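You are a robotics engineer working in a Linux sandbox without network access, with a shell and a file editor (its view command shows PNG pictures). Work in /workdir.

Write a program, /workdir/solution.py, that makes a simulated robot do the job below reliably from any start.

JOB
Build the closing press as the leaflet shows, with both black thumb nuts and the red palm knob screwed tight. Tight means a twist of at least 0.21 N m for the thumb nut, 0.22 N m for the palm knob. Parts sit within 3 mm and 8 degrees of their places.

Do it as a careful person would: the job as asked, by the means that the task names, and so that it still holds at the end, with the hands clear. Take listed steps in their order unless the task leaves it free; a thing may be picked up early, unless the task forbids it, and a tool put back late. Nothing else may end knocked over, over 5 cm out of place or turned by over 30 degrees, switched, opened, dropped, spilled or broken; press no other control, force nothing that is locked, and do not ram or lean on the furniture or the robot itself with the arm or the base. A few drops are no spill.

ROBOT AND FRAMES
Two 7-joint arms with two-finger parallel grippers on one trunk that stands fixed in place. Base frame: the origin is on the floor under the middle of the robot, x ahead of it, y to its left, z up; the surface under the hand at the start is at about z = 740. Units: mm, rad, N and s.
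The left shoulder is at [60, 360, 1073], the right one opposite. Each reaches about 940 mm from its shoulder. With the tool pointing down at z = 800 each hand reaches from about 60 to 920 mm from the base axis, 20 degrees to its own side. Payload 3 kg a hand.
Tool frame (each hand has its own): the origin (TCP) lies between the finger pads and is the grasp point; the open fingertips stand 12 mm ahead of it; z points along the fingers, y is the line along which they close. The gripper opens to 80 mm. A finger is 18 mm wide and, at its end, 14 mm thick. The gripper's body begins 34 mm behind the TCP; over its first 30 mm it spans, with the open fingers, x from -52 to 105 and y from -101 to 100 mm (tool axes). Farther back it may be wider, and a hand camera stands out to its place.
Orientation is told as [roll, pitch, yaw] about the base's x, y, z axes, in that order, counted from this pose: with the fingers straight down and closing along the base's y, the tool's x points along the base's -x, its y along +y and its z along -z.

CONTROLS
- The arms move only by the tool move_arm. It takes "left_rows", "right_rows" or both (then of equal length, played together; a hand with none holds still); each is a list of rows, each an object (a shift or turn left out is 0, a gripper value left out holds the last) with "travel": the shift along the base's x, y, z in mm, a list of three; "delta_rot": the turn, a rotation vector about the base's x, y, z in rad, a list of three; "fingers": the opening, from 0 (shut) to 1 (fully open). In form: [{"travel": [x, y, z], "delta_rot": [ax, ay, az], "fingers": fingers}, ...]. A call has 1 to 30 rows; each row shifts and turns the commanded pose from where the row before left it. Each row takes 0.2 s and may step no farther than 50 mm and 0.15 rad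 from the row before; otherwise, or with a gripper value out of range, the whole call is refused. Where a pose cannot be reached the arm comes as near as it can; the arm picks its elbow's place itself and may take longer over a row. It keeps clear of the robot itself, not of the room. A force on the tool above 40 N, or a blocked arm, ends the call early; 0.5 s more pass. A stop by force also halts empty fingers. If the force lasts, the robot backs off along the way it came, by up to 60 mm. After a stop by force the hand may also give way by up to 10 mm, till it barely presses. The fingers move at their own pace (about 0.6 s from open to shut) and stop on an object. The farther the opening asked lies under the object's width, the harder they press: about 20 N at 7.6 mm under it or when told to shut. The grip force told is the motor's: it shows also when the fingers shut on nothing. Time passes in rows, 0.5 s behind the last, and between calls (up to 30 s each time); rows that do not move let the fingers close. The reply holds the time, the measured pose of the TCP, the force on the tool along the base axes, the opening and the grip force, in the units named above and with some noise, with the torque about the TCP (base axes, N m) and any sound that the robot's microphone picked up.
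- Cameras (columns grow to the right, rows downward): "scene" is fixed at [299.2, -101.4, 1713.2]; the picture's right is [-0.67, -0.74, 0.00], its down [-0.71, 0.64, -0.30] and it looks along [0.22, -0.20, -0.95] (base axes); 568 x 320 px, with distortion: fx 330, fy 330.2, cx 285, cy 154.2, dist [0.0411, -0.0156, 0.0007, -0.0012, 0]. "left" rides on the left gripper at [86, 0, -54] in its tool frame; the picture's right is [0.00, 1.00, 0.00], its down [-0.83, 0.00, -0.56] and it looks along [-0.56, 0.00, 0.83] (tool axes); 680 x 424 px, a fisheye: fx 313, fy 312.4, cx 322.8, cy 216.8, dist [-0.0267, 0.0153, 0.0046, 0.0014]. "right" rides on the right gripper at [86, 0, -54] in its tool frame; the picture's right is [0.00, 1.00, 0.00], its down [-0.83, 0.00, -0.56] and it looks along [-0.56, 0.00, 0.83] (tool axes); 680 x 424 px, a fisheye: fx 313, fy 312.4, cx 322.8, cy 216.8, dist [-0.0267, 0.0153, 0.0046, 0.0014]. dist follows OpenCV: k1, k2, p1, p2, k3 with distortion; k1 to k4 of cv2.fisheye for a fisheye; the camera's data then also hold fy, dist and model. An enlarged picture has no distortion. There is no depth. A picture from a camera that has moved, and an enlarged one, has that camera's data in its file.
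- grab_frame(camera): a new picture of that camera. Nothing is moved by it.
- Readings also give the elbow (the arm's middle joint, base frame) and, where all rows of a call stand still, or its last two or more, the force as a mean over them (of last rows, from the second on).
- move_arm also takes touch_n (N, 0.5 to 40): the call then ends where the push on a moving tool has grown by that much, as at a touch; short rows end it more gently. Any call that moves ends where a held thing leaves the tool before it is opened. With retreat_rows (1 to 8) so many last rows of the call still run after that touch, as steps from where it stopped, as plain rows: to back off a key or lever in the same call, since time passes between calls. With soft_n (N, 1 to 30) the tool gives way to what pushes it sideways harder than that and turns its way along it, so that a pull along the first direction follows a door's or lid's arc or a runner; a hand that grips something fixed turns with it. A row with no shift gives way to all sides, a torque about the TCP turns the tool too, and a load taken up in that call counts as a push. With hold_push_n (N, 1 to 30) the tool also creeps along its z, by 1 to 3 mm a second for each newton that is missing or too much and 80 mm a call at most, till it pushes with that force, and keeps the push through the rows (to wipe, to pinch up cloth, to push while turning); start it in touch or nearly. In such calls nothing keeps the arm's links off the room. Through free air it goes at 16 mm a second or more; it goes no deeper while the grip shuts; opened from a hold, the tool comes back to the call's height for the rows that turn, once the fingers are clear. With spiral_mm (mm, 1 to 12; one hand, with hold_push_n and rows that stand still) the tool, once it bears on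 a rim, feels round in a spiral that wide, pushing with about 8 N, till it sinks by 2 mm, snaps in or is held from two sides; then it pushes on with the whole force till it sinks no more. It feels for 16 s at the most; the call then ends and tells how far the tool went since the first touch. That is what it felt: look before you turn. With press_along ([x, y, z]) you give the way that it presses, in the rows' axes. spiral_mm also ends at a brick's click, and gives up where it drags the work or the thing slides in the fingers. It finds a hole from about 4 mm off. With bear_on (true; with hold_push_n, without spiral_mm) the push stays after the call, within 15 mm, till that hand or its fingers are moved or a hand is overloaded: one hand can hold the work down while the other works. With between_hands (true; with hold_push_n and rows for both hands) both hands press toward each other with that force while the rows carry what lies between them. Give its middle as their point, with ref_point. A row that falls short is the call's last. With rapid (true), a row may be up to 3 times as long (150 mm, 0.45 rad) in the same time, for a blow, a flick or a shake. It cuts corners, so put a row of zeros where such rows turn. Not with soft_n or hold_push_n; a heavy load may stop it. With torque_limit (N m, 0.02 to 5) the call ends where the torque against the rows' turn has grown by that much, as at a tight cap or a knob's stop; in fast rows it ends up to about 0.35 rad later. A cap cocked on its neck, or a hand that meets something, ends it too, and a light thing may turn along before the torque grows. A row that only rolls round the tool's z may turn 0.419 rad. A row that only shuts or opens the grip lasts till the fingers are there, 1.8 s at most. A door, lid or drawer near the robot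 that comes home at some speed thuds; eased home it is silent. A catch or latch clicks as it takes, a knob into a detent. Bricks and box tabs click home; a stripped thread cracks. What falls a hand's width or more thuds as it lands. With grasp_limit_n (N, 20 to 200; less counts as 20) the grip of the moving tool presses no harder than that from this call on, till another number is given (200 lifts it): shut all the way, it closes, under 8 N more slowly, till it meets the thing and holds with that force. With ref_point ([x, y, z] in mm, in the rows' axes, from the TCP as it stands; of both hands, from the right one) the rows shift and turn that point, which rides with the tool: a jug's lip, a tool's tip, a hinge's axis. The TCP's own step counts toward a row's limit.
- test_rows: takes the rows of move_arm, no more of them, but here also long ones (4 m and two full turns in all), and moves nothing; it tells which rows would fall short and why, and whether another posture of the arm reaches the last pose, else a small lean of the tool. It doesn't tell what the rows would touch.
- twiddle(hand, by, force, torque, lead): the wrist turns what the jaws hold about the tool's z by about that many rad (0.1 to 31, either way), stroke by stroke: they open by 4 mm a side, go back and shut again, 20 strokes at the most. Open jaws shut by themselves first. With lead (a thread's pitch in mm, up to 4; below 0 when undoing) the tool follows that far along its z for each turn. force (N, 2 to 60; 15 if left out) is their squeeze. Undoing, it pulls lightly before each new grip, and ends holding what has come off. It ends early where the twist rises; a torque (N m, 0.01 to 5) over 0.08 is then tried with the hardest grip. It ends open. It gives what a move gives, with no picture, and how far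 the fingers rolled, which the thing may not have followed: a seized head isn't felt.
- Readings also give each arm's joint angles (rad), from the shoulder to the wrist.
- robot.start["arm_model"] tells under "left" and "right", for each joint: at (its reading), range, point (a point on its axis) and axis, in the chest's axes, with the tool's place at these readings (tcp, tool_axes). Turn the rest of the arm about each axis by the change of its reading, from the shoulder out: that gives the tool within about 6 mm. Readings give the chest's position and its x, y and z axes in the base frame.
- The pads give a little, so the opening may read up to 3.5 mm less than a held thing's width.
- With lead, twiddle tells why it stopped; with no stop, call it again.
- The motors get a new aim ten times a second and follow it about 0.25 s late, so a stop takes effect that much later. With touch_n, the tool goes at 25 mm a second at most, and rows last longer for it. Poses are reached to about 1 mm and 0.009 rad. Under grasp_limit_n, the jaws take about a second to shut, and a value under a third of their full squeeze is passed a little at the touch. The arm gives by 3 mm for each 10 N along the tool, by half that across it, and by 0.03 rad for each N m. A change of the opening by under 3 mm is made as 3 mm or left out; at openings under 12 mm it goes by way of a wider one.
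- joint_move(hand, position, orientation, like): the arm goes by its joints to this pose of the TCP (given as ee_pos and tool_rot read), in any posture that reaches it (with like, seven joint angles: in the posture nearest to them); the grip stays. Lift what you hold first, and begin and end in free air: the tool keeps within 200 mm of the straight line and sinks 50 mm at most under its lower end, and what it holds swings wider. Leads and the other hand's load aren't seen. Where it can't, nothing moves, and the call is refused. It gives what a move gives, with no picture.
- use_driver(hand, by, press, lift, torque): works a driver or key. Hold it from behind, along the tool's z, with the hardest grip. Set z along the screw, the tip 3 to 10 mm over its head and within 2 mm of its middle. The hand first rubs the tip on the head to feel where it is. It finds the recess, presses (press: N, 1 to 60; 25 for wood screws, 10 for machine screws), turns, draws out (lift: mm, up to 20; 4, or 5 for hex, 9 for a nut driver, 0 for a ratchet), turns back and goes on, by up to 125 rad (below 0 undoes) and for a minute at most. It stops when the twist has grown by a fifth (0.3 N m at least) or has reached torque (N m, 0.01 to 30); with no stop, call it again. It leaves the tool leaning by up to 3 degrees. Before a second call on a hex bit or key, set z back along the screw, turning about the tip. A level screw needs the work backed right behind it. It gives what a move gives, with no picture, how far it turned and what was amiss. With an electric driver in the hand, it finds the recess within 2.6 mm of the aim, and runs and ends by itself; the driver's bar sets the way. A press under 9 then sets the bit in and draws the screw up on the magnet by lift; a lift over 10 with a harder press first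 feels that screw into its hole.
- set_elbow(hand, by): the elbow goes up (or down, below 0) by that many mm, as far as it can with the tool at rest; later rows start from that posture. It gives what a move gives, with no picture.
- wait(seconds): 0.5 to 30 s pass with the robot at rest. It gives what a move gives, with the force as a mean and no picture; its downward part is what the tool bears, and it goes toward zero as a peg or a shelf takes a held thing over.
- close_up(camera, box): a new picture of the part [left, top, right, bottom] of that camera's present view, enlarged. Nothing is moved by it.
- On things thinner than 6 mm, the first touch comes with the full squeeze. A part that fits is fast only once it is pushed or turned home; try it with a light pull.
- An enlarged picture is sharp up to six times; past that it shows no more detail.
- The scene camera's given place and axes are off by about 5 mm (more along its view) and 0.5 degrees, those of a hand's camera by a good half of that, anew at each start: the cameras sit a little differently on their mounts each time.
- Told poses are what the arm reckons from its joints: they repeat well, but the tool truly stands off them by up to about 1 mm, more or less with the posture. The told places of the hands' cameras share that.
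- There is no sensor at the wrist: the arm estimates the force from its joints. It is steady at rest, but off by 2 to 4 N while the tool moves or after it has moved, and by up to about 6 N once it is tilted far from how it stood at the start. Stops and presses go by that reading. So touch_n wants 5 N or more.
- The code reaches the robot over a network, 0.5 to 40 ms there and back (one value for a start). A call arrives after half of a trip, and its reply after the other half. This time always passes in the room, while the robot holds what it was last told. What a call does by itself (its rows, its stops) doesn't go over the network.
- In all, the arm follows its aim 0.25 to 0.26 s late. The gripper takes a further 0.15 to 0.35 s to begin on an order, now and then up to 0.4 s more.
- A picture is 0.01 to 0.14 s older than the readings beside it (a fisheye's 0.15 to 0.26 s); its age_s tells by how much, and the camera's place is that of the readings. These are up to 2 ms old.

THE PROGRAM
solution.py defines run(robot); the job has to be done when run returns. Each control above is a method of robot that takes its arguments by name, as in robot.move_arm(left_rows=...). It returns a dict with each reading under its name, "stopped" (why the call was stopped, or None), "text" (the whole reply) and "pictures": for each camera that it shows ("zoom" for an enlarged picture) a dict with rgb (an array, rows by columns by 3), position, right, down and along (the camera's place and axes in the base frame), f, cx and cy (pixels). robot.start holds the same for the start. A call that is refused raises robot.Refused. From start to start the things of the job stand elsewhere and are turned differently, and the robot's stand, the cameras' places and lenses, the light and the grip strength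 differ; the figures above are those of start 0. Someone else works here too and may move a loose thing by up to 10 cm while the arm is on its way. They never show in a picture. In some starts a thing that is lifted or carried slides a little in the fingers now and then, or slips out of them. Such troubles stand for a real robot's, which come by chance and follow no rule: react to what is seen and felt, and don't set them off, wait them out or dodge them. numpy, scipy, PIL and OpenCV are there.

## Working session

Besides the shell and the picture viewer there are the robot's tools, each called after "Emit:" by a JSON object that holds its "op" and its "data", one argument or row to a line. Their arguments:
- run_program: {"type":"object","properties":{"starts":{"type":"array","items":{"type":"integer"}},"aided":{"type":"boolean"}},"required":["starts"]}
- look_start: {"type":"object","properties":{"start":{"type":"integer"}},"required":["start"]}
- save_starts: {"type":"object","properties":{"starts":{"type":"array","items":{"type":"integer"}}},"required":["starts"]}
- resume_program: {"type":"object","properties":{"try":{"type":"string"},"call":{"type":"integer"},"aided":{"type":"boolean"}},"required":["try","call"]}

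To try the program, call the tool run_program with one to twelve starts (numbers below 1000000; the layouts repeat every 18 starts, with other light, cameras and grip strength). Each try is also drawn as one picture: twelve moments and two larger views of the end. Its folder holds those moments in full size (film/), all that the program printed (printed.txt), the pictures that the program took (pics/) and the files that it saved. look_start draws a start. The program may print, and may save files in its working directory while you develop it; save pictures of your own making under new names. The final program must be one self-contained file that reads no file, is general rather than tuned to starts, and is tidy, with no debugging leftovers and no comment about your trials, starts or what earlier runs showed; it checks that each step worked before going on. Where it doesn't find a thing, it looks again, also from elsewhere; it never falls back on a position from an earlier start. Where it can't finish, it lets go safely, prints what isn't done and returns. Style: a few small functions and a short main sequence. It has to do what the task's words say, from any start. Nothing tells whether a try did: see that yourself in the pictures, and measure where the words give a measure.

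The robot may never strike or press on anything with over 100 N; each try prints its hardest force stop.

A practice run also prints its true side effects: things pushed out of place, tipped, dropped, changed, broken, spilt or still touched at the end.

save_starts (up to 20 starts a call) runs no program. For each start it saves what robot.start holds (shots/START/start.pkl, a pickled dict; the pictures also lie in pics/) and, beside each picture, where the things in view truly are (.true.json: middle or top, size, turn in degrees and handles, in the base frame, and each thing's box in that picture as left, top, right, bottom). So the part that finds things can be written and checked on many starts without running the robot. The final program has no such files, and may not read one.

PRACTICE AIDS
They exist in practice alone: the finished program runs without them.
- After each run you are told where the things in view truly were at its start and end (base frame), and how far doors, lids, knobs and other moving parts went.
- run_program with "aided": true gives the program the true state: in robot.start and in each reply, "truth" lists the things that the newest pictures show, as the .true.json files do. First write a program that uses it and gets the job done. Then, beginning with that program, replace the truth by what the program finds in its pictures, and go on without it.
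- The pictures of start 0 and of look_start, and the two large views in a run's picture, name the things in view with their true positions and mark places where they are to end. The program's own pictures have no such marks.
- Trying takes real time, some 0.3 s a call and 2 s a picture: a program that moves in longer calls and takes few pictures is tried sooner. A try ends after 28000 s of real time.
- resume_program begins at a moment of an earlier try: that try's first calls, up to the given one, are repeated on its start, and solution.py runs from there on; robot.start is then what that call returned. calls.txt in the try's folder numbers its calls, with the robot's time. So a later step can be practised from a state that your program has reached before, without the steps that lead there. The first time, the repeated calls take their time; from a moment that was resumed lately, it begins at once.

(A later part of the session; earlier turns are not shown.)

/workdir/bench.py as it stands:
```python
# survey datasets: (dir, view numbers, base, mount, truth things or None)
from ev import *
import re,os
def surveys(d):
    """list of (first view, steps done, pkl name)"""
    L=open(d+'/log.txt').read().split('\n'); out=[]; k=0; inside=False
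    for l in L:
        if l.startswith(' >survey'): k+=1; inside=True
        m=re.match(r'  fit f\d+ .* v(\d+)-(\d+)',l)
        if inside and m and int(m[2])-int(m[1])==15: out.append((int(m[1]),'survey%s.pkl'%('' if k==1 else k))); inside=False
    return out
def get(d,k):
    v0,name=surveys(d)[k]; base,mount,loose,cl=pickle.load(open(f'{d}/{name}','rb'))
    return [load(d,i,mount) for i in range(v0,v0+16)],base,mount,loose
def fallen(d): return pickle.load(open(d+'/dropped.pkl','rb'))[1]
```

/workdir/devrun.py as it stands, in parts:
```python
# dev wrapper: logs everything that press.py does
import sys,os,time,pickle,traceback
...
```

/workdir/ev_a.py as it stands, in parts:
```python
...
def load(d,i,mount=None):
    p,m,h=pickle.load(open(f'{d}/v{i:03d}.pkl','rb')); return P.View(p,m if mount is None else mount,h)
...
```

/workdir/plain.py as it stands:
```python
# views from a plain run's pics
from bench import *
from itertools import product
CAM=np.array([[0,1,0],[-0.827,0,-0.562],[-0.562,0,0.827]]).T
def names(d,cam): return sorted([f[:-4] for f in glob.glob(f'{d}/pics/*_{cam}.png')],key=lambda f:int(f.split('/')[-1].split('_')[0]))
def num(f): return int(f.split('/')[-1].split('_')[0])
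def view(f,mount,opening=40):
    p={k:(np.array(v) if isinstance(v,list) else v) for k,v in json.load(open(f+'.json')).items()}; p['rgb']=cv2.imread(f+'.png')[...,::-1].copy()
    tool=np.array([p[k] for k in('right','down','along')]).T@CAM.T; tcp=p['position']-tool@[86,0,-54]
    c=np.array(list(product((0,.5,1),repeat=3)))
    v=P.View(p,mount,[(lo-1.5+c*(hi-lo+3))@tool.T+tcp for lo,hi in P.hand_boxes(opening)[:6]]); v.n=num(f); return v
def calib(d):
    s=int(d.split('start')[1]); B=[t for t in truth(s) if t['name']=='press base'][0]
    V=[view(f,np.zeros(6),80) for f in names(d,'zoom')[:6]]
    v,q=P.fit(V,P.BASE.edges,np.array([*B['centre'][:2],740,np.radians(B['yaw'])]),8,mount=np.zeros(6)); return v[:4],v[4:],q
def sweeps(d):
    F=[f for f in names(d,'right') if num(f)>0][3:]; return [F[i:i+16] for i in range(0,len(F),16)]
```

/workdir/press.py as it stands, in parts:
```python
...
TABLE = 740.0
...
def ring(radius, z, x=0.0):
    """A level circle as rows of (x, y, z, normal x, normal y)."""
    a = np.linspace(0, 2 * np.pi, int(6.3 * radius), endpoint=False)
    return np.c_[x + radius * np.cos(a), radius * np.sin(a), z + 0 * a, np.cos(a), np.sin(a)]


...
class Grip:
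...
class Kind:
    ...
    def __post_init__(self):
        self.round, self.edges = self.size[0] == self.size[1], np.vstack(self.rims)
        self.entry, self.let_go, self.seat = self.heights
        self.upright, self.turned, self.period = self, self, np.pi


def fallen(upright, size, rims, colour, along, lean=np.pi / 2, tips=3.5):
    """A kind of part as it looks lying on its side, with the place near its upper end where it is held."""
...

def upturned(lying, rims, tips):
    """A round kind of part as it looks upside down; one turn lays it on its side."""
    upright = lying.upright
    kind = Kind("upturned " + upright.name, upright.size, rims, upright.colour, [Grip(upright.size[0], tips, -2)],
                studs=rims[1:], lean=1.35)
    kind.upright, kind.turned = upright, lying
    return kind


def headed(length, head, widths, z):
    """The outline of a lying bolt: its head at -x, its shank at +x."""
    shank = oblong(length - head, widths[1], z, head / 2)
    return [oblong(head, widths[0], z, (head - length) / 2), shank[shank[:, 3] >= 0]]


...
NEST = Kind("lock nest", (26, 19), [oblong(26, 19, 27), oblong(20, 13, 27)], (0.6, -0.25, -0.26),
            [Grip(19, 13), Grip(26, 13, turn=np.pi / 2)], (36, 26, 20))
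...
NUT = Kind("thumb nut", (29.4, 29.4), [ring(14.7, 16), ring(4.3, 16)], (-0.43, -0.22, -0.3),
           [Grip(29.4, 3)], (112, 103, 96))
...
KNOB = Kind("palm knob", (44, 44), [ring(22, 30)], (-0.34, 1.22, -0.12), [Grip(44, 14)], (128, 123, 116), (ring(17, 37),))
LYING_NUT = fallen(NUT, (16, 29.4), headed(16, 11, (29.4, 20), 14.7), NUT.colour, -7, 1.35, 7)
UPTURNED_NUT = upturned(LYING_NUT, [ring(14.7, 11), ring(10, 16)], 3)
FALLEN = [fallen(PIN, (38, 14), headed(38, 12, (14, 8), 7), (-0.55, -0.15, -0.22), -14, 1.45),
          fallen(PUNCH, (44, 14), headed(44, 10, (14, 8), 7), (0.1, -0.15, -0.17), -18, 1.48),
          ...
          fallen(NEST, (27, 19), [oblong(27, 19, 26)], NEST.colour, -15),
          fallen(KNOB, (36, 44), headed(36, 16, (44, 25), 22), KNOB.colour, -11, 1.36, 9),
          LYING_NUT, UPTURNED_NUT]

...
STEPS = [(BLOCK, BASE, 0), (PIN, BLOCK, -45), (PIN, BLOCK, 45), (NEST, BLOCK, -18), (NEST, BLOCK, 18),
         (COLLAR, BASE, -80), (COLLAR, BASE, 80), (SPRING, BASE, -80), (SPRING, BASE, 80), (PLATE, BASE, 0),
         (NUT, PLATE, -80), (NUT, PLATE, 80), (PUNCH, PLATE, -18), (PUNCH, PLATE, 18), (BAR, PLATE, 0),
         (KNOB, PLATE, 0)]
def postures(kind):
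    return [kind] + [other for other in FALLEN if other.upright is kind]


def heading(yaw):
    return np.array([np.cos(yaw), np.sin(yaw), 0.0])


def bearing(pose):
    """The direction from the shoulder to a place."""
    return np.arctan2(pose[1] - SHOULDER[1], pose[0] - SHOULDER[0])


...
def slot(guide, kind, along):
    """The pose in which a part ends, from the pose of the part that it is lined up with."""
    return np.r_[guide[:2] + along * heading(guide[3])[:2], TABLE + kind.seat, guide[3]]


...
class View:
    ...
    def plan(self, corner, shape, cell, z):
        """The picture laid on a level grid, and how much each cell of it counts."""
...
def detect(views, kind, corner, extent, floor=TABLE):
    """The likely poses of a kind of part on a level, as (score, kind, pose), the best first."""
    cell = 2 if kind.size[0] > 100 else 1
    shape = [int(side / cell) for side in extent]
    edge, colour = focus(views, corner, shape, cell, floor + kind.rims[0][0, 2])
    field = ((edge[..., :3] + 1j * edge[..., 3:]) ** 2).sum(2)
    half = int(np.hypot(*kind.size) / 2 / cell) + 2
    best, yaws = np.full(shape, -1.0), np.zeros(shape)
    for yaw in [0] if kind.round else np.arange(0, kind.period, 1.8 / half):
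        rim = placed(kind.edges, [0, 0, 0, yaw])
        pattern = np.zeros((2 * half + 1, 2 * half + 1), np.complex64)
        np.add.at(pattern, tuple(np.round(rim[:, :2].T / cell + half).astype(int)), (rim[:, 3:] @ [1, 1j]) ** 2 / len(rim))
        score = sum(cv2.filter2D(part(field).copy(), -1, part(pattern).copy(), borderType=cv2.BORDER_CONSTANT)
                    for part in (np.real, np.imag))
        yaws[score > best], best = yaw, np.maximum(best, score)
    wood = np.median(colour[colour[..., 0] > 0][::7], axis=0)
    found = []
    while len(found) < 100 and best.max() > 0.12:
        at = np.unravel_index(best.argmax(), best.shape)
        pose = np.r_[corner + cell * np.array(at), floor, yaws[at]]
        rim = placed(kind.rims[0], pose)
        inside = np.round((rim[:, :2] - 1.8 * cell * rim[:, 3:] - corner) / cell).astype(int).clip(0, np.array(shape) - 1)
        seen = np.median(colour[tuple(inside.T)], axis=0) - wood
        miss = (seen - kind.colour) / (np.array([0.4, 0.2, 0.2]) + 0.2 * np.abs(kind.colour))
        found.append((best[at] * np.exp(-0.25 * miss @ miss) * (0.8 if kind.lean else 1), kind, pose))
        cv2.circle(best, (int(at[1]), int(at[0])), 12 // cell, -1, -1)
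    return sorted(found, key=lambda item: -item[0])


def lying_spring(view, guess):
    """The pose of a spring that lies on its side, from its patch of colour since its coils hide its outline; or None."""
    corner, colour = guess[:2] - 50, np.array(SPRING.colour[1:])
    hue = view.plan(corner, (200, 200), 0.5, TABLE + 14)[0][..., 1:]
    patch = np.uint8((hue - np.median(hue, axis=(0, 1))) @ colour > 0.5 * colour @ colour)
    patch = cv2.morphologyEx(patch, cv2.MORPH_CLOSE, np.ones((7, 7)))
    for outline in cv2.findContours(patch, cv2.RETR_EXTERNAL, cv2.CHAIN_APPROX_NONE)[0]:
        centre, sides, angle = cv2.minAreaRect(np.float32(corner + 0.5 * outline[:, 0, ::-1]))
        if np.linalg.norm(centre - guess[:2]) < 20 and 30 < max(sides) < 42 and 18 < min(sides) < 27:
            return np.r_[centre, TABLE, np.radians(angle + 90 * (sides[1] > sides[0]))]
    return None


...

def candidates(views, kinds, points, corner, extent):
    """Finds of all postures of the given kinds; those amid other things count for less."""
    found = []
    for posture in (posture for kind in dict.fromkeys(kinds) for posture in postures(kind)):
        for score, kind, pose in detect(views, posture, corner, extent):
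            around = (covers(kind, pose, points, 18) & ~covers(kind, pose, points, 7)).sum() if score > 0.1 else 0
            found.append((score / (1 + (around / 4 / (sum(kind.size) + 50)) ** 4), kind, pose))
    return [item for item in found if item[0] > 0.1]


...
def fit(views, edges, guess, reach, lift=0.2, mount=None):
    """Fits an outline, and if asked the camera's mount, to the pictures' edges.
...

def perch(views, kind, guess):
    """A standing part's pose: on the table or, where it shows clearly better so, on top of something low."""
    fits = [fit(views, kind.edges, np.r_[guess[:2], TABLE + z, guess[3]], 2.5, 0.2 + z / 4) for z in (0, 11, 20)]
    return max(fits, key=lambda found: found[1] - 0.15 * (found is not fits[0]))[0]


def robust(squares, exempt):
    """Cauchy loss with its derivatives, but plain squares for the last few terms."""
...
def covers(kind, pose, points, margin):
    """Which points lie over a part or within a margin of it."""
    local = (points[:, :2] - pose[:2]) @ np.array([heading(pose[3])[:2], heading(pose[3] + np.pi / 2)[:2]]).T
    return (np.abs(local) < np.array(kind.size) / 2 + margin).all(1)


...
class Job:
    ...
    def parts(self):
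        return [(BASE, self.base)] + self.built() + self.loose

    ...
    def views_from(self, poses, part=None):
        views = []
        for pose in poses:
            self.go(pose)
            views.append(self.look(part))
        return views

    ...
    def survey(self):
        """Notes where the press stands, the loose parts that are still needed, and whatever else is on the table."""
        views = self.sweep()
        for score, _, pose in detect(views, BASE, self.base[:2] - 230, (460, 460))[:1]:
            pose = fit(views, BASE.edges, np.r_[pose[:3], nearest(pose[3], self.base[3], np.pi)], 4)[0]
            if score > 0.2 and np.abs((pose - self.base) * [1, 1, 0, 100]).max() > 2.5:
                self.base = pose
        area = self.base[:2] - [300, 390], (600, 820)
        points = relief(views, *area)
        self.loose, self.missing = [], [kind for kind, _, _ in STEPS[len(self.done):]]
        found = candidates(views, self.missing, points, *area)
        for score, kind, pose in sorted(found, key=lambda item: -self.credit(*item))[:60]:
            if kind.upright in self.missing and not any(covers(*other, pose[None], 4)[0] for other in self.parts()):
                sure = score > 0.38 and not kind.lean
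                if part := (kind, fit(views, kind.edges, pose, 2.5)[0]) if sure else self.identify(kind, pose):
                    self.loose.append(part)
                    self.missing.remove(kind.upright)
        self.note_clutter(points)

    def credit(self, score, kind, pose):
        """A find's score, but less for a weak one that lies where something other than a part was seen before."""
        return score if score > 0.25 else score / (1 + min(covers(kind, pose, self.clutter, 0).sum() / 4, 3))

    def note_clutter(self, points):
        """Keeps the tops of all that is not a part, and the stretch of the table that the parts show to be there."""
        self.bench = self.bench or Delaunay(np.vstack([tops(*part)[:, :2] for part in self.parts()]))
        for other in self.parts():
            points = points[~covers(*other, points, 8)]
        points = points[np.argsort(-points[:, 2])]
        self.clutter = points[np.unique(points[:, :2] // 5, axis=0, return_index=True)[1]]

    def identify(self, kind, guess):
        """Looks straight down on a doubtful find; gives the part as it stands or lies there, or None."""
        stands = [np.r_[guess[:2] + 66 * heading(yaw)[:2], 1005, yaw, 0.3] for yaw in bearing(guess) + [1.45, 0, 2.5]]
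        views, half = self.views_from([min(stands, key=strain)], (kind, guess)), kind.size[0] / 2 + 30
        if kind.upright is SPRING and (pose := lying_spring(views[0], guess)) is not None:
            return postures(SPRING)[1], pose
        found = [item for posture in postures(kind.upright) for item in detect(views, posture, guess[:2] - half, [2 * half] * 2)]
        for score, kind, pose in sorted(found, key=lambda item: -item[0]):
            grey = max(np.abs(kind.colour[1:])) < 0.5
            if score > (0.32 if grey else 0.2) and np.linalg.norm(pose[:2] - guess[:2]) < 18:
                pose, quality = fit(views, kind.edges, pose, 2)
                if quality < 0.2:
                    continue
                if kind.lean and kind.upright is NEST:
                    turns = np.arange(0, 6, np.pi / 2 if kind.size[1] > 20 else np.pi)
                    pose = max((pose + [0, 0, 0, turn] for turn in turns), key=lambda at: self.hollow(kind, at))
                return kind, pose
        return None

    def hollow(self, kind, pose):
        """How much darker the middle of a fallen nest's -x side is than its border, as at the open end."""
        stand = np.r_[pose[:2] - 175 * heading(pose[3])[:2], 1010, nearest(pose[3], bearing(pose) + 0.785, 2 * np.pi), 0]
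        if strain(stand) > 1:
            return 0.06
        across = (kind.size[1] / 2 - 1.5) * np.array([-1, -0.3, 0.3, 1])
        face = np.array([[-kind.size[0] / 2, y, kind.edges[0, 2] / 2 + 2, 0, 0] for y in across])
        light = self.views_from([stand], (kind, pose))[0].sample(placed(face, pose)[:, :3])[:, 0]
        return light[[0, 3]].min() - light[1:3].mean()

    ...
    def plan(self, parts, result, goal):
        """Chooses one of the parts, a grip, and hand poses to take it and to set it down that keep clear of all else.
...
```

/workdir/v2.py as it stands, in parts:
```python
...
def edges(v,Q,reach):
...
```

```bash
cd /workdir && python - <<'E'
from plain import *
ims=[]
for f in ['runs/020_start159/pics/%d_zoom.png'%i for i in (440,442)]: ims.append(cv2.imread(f))
for s,ns in ((0,(26,27,28,29,30)),(3,(27,28,54)),(8,(26,30))):
    for n in ns: ims.append(pickle.load(open('runs/021_start%d/v%03d.pkl'%(s,n),'rb'))[0]['rgb'][...,::-1])
ims=[gam(cv2.resize(i,(380,380),interpolation=cv2.INTER_AREA),0.6) for i in ims]
cv2.imwrite('pics/t.png',np.vstack([np.hstack(ims[i:i+4]) for i in range(0,12,4)]))
E
```

```text
(no output)
```

View /workdir/pics/t.png

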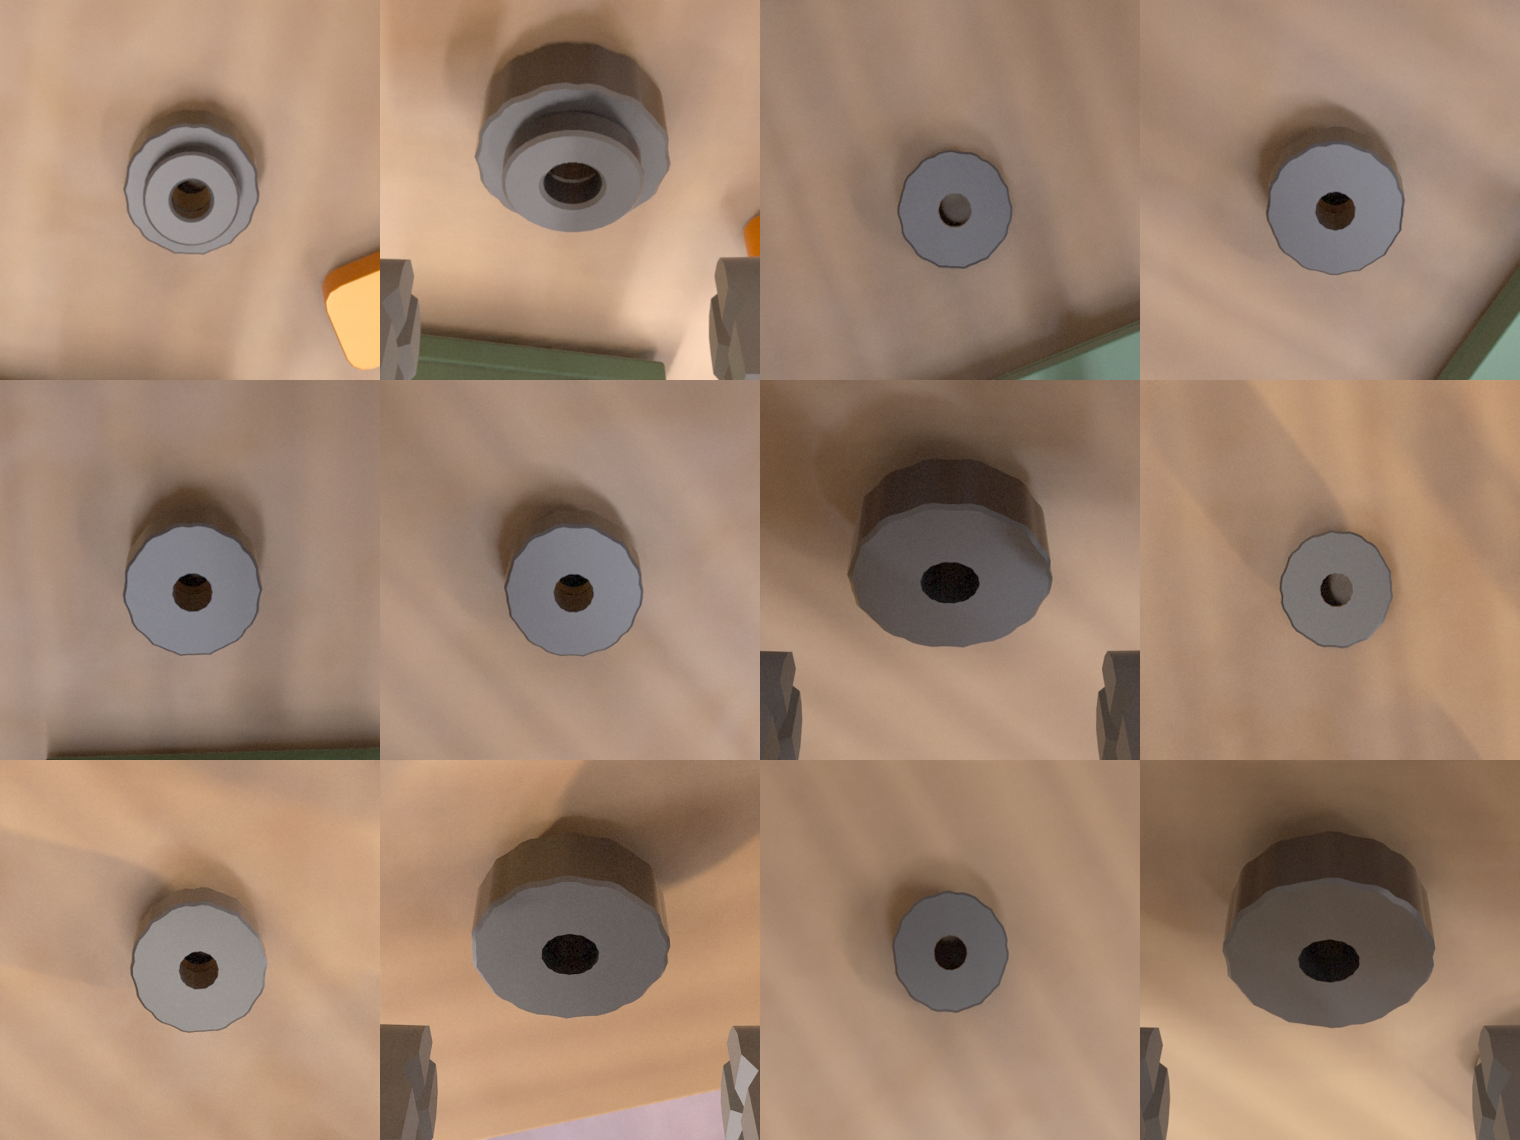

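```bash
cd /workdir && export OMP_NUM_THREADS=1; python - <<'E'
s=open('press.py').read()
def rep(a,b):
    global s
    assert s.count(a)==1,(s.count(a),a)
    s=s.replace(a,b)
rep('''        self.entry, self.let_go, self.seat = self.heights
''','''        self.flat, self.top = self.size[0] > 50, self.edges[0, 2]
        self.entry, self.let_go, self.seat = self.heights
''')
rep('''def upturned(lying, rims, tips):
    """A round kind of part as it looks upside down; one turn lays it on its side."""
    upright = lying.upright
    kind = Kind("upturned " + upright.name, upright.size, rims, upright.colour, [Grip(upright.size[0], tips, -2)],
                studs=rims[1:], lean=1.35)
''','''def upturned(lying, rim, boss, lean):
    """A round kind of part as it looks upside down, with its boss on top; one turn lays it on its side."""
    upright = lying.upright
    kind = Kind("upturned " + upright.name, upright.size, [rim, boss], upright.colour, [Grip(upright.size[0], 3, -2)],
                studs=(boss,), lean=lean)
''')
rep('''UPTURNED_NUT = upturned(LYING_NUT, [ring(14.7, 11), ring(10, 16)], 3)
''','''LYING_KNOB = fallen(KNOB, (36, 44), headed(36, 16, (44, 25), 22), KNOB.colour, -11, 1.36, 9)
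UPTURNED = {NUT: upturned(LYING_NUT, ring(14.7, 11), ring(10, 16), 1.35),
            KNOB: upturned(LYING_KNOB, ring(22, 16), ring(12.5, 36), 1.48)}
''')
rep('''          fallen(KNOB, (36, 44), headed(36, 16, (44, 25), 22), KNOB.colour, -11, 1.36, 9),
          LYING_NUT, UPTURNED_NUT]''','''          LYING_NUT, LYING_KNOB, *UPTURNED.values()]''')
rep('''def perch(views, kind, guess):
    """A standing part's pose: on the table or, where it shows clearly better so, on top of something low."""
    fits = [fit(views, kind.edges, np.r_[guess[:2], TABLE + z, guess[3]], 2.5, 0.2 + z / 4) for z in (0, 11, 20)]
    return max(fits, key=lambda found: found[1] - 0.15 * (found is not fits[0]))[0]


''','')
rep('''def candidates(views, kinds, points, corner, extent):
    """Finds of all postures of the given kinds; those amid other things count for less."""
    found = []
    for posture in (posture for kind in dict.fromkeys(kinds) for posture in postures(kind)):
        for score, kind, pose in detect(views, posture, corner, extent):
''','''def candidates(views, kinds, points, corner, extent, floor=TABLE):
    """Finds of all postures of the given kinds; those amid other things count for less."""
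    found, points = [], points[points[:, 2] > floor + 10]
    for posture in (posture for kind in dict.fromkeys(kinds) for posture in postures(kind)):
        for score, kind, pose in detect(views, posture, corner, extent, floor):
''')
rep("view.plan(corner, (200, 200), 0.5, TABLE + 14)","view.plan(corner, (200, 200), 0.5, guess[2] + 14)")
rep("return np.r_[centre, TABLE, np.radians(","return np.r_[centre, guess[2], np.radians(")
rep('''        found = candidates(views, self.missing, points, *area)
        for score, kind, pose in sorted(found, key=lambda item: -self.credit(*item))[:60]:
            if kind.upright in self.missing and not any(covers(*other, pose[None], 4)[0] for other in self.parts()):
                sure = score > 0.38 and not kind.lean
                if part := (kind, fit(views, kind.edges, pose, 2.5)[0]) if sure else self.identify(kind, pose):
                    self.loose.append(part)
                    self.missing.remove(kind.upright)
        self.note_clutter(points)
''','''        self.accept(views, candidates(views, self.missing, points, *area))
        for flat, pose in self.parts():
            if flat.flat and (small := [kind for kind in self.missing if not kind.flat]):
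                self.accept(views, candidates(views, small, points, pose[:2] - 150, (300, 300), pose[2] + flat.top))
        self.note_clutter(points)

    def accept(self, views, found):
        """Takes the best finds for the missing parts, the flat ones first since others may have fallen on them."""
        found = sorted(found, key=lambda item: -self.credit(*item))[:60]
        for score, kind, pose in sorted(found, key=lambda item: not item[1].flat):
            if kind.upright in self.missing and self.rests(pose):
                sure = score > 0.38 and not kind.lean and not (kind in UPTURNED and self.surveys > 1)
                if part := (kind, fit(views, kind.edges, pose, 2.5)[0]) if sure else self.identify(kind, pose):
                    self.loose.append(part)
                    self.missing.remove(kind.upright)

    def rests(self, pose):
        """Whether a loose part can be at a pose: on the free table or on top of a flat part, but not in its place."""
        kind, _, along = STEPS[len(self.done)]
        below = [(at[2] + other.top, other.flat) for other, at in self.parts() if covers(other, at, pose[None], 4)[0]]
        floor, flat = max(below, default=(TABLE, True))
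        return flat and abs(pose[2] - floor) < 3 and not covers(kind, slot(self.base, kind, along), pose[None], 0)[0]
''')
rep('''66 * heading(yaw)[:2], 1005, yaw, 0.3]''','''66 * heading(yaw)[:2], guess[2] + 265, yaw, 0.3]''')
rep('''        found = [item for posture in postures(kind.upright) for item in detect(views, posture, guess[:2] - half, [2 * half] * 2)]
''','''        area = guess[:2] - half, (2 * half, 2 * half), guess[2]
        found = [item for posture in postures(kind.upright) for item in detect(views, posture, *area)]
''')
rep('''                if kind.lean and kind.upright is NEST:
''','''                if kind.round and kind.upright in UPTURNED:
                    kind = self.way_up(kind.upright, pose)
                if kind.lean and kind.upright is NEST:
''')
rep('''    def hollow(self, kind, pose):
''','''    def way_up(self, kind, pose):
        """The posture of a standing nut or knob: upside down, its boss shows."""
        other = UPTURNED[kind]
        views = self.views_from([np.r_[pose[:2], pose[2] + 195, bearing(pose) + 0.8, 0]], (other, pose))
        return other if fit(views, other.studs[0], pose, 2)[1] > 0.35 else kind

    def hollow(self, kind, pose):
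''')
s=s.replace("kind.rims[0][0, 2]","kind.top").replace("kind.edges[0, 2]","kind.top")
open('press.py','w').write(s)
E
cat > tboss.py <<'E'
from plain import *
import re
base,mount=pickle.load(open('cal159.pkl','rb'))
for n in (440,442):
    v=view('runs/020_start159/pics/%d_zoom'%n,mount); p=P.fit([v],P.UPTURNED[P.NUT].edges,np.array([581,-506,740,0.]),4); print(n,p,[P.fit([v],P.UPTURNED[P.NUT].studs[0],p[0]+d,2)[1].round(2) for d in ([0,0,0,0],[1,1,0,0],[-1.5,0,0,0],[0,-2,0,0])])
Q={P.NUT:[],P.KNOB:[]}
for d in glob.glob('runs/01[3478]*')+glob.glob('runs/021*'):
    try: L=open(d+'/log.txt').read()
    except: continue
    for m in re.finditer(r'meas f(\d+) (thumb nut|palm knob) v(\d+)-(\d+) \[(.*?)\].*',L):
        p=np.array(m[5].split(),float)
        if p[2]>745 or 'NONE' in m[0]: continue
        k=KINDS[m[2]]; Q[k].append((round(P.fit([load(d,int(m[3]))],P.UPTURNED[k].studs[0],p,2)[1],2),d[5:],m[3]))
for k in Q: print(k.name,len(Q[k]),sorted(Q[k])[::-1][:6])
E
python tboss.py
```

```text
440 (array([ 580.09, -505.16,  740.  ,    0.09]), np.float64(0.9203713900739894)) [np.float64(0.94), np.float64(0.94), np.float64(0.94), np.float64(0.94)]
442 (array([ 579.67, -504.92,  740.01,    0.  ]), np.float64(0.5567829784063626)) [np.float64(0.46), np.float64(0.76), np.float64(0.78), np.float64(0.46)]
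thumb nut 58 [(np.float64(0.89), '017_start125', '282'), (np.float64(0.12), '014_start66', '91'), (np.float64(0.1), '021_start3', '53'), (np.float64(0.1), '018_start122', '107'), (np.float64(0.08), '018_start138', '133'), (np.float64(0.08), '018_start128', '187')]
palm knob 28 [(np.float64(0.21), '018_start122', '160'), (np.float64(0.16), '014_start66', '115'), (np.float64(0.15), '018_start60', '157'), (np.float64(0.15), '018_start128', '234'), (np.float64(0.14), '018_start128', '213'), (np.float64(0.13), '018_start122', '141')]
```

```bash
cd /workdir && python - <<'E'
from plain import *
ims=[]
for d,n in (('017_start125',282),('017_start125',283),('018_start122',160),('018_start122',161)): ims.append(pickle.load(open('runs/%s/v%03d.pkl'%(d,n),'rb'))[0]['rgb'][...,::-1])
cv2.imwrite('pics/t.png',np.hstack([gam(cv2.resize(i,(380,380),interpolation=cv2.INTER_AREA),0.6) for i in ims]))
E
grep -n -E "STEP|FAILED|Looking|Stopped|END|CRASH" runs/017_start125/log.txt | cut -c1-170 | tail -22; cat runs/017_start125/solution.py | head -40
```

```text
869:Looking again: the thumb nut is not in the fingers.
932:Looking again: the thumb nut is not at its place.
980:STEP t1674 #771 (thumb nut ram plate 80)
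1013: FAILED screw the thumb nut did not get tight
1014:Looking again: the thumb nut did not get tight.
1057: FAILED screw the thumb nut did not get tight
1058:Looking again: the thumb nut did not get tight.
1104: FAILED screw the thumb nut did not get tight
1105:Looking again: the thumb nut did not get tight.
1151: FAILED screw the thumb nut did not get tight
1152:Looking again: the thumb nut did not get tight.
1198: FAILED screw the thumb nut did not get tight
1199:Looking again: the thumb nut did not get tight.
1245: FAILED screw the thumb nut did not get tight
1246:Looking again: the thumb nut did not get tight.
1292: FAILED screw the thumb nut did not get tight
1293:Looking again: the thumb nut did not get tight.
1336: FAILED screw the thumb nut did not get tight
1337:Looking again: the thumb nut did not get tight.
1338: FAILED build_in the thumb nut could not be built in
1339:Stopped: the thumb nut could not be built in. Not done: thumb nut, punch, punch, keeper bar, palm knob.
1342:END t6144
# dev: the whole job, with parts dropped on purpose in some starts and a torque ladder in others
import sys,os; sys.path.insert(0,'/workdir'); sys.dont_write_bytecode=True
import press as P, devrun, numpy as np
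S=int(os.getcwd().split('start')[-1].split('/')[0])
DROPS={120:(P.PIN,P.COLLAR),121:(P.NEST,P.PUNCH),122:(P.SPRING,P.KNOB),123:(P.PIN,P.NEST),124:(P.COLLAR,P.PUNCH),125:(P.SPRING,P.NUT),126:(P.NEST,P.BAR)}
LADDER=(58,109,126,127)
def run(robot):
    rng=np.random.default_rng(S); todo=list(DROPS.get(S,())); take0=P.Job.take; screw0=P.Job.screw
    def take(job,part,grip,hand):
        arm=job.arm
        if part[0] in todo:
            todo.remove(part[0]); rise0=arm.rise
            def rise():
                arm.rise=rise0
                h=arm.aim.copy(); up=P.raised(h,h[2]+60); t=up.copy(); t[4]+=rng.uniform(0.5,0.6)*(-1 if h[4]>0.2 or P.strain(t+[0,0,0,0,0.5])>0.7 else 1)
                arm.move(up,t); arm.fingers(grip.width+12); print('DROPPED',part[0].name); arm.fingers(0); arm.move(P.raised(h))
            arm.rise=rise
        return take0(job,part,grip,hand)
    def screw(job,kind,along):
        screw0(job,kind,along)
        if S in LADDER and along>=0:
            for tq in (0.7,1.0,1.5):
                o=job.arm.take(job.robot.twiddle(hand='right',by=3,force=20,torque=tq,lead=1.25)); print('LADDER',kind.name,tq,o['text'].replace('\n',' | ')[-500:])
    P.Job.take=take; P.Job.screw=screw
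    devrun.main(P,robot,held_pics=False)
```

View /workdir/pics/t.png

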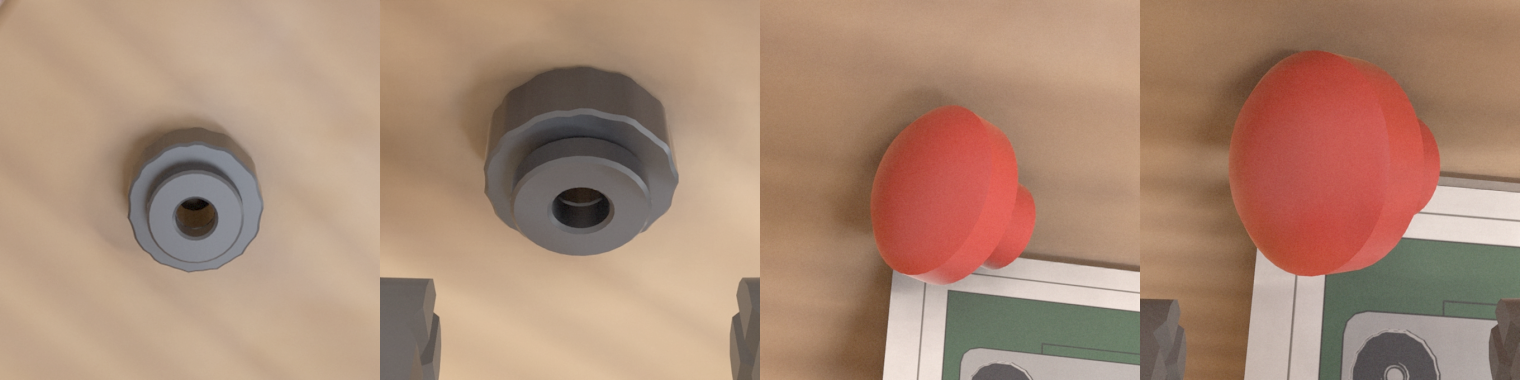

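```bash
cd /workdir && grep -n -E "STEP|FAILED|Looking|Stopped|END|CRASH|DROPPED|identify|knob" runs/018_start122/log.txt | grep -v "^.*loose" | cut -c1-200 | tail -48; sed -n 1,30p runs/018_start122/solution.py | cut -c1-220
```

```text
696:DROPPED palm knob
699: FAILED take the palm knob is not in the fingers
700:Looking again: the palm knob is not in the fingers.
724: >identify t1132 #537 (palm knob [ 746.55 -506.44  740.      0.  ])
726:  fit f078 palm knob v159-159 [ 748.44 -504.43  740.      0.04] d [ 0.89  0.01 -0.    2.17] q 0.36
727: <identify (palm knob [ 748.44 -504.43  740.      0.04]) cpu 0.3
730: >plan t1147 #539 (((palm knob [ 748.44 -504.43  740.      0.04])) palm knob [ 544.55 -341.44  863.      1.59])
731: <plan ((palm knob [ 748.44 -504.43  740.      0.04]) Grip(44,14.0,0.0,0.00) [ 748.44 -504.43  766.61    0.1    -0.15] [ 544.55 -341.44  889.61    1.3    -0.15]) cpu 1.0
732: >take t1147 #540 ((palm knob [ 748.44 -504.43  740.      0.04]) Grip(44,14.0,0.0,0.00) [ 748.44 -504.43  766.61    0.1    -0.15])
735:  meas f079 palm knob v160-161 [ 746.1  -505.19  740.      0.16] d [-2.34 -0.76  0.    6.97] q [0.33 0.28] 
741: >over_place t1161 #548 (palm knob ram plate 0 Grip(44,14.8,-0.1,0.00) [ 544.55 -341.44  889.61    1.3    -0.15])
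746: >lower t1166 #552 (palm knob [ 544.41 -341.18  890.4     1.3    -0.15])
750: >screw t1171 #555 (palm knob 0 7)
753: FAILED screw the palm knob did not get snug
754:Looking again: the palm knob did not get snug.
779: missing (palm knob)
780: >over_place t1216 #593 (palm knob ram plate 0 Grip(44,14.8,-0.1,0.00) [ 544.41 -341.18  890.4     1.3    -0.15])
785: >screw t1232 #597 (palm knob 0 0)
789: FAILED screw the palm knob did not get snug
790:Looking again: the palm knob did not get snug.
814: missing (palm knob)
815: >over_place t1278 #635 (palm knob ram plate 0 Grip(44,14.8,-0.1,0.00) [ 544.29 -341.53  890.4     1.3    -0.15])
820: >screw t1292 #639 (palm knob 0 0)
824: FAILED screw the palm knob did not get snug
825:Looking again: the palm knob did not get snug.
849: missing (palm knob)
850: >over_place t1339 #677 (palm knob ram plate 0 Grip(44,14.8,-0.1,0.00) [ 545.24 -341.81  890.4     1.3    -0.15])
855: >screw t1355 #681 (palm knob 0 0)
859: FAILED screw the palm knob did not get snug
860:Looking again: the palm knob did not get snug.
884: missing (palm knob)
885: >over_place t1401 #719 (palm knob ram plate 0 Grip(44,14.8,-0.1,0.00) [ 544.33 -342.3   890.4     1.3    -0.15])
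890: >screw t1416 #723 (palm knob 0 0)
894: FAILED screw the palm knob did not get snug
895:Looking again: the palm knob did not get snug.
919: missing (palm knob)
920: >over_place t1462 #761 (palm knob ram plate 0 Grip(44,14.8,-0.1,0.00) [ 544.24 -342.06  890.4     1.3    -0.15])
925: >screw t1477 #765 (palm knob 0 0)
929: FAILED screw the palm knob did not get snug
930:Looking again: the palm knob did not get snug.
955: missing (palm knob)
956: >over_place t1524 #804 (palm knob ram plate 0 Grip(44,14.8,-0.1,0.00) [ 544.43 -342.25  890.4     1.3    -0.15])
961: >screw t1538 #808 (palm knob 0 0)
965: FAILED screw the palm knob did not get snug
966:Looking again: the palm knob did not get snug.
967: FAILED build_in the palm knob could not be built in
968:Stopped: the palm knob could not be built in. Not done: palm knob.
971:END t1547
# dev: the whole job, with parts dropped on purpose in some starts and a torque ladder in others
import sys,os; sys.path.insert(0,'/workdir'); sys.dont_write_bytecode=True
import press as P, devrun, numpy as np
S=int(os.getcwd().split('start')[-1].split('/')[0])
DROPS={122:(P.SPRING,P.KNOB),123:(P.NEST,),126:(P.NEST,P.PUNCH),138:(P.PIN,P.COLLAR)}
def run(robot):
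    rng=np.random.default_rng(S); todo=list(DROPS.get(S,())); take0=P.Job.take; screw0=P.Job.screw
    def take(job,part,grip,hand):
        arm=job.arm
        if part[0] in todo:
            todo.remove(part[0]); rise0=arm.rise
            def rise():
                arm.rise=rise0
                h=arm.aim.copy(); up=P.raised(h,h[2]+60); t=up.copy(); t[4]+=rng.uniform(0.5,0.6)*(-1 if h[4]>0.2 or P.strain(t+[0,0,0,0,0.5])>0.7 else 1)
                arm.move(up,t); arm.fingers(grip.width+12); print('DROPPED',part[0].name); arm.fingers(0); arm.move(P.raised(h))
            arm.rise=rise
        return take0(job,part,grip,hand)
    P.Job.take=take
    devrun.main(P,robot,held_pics=False)
```

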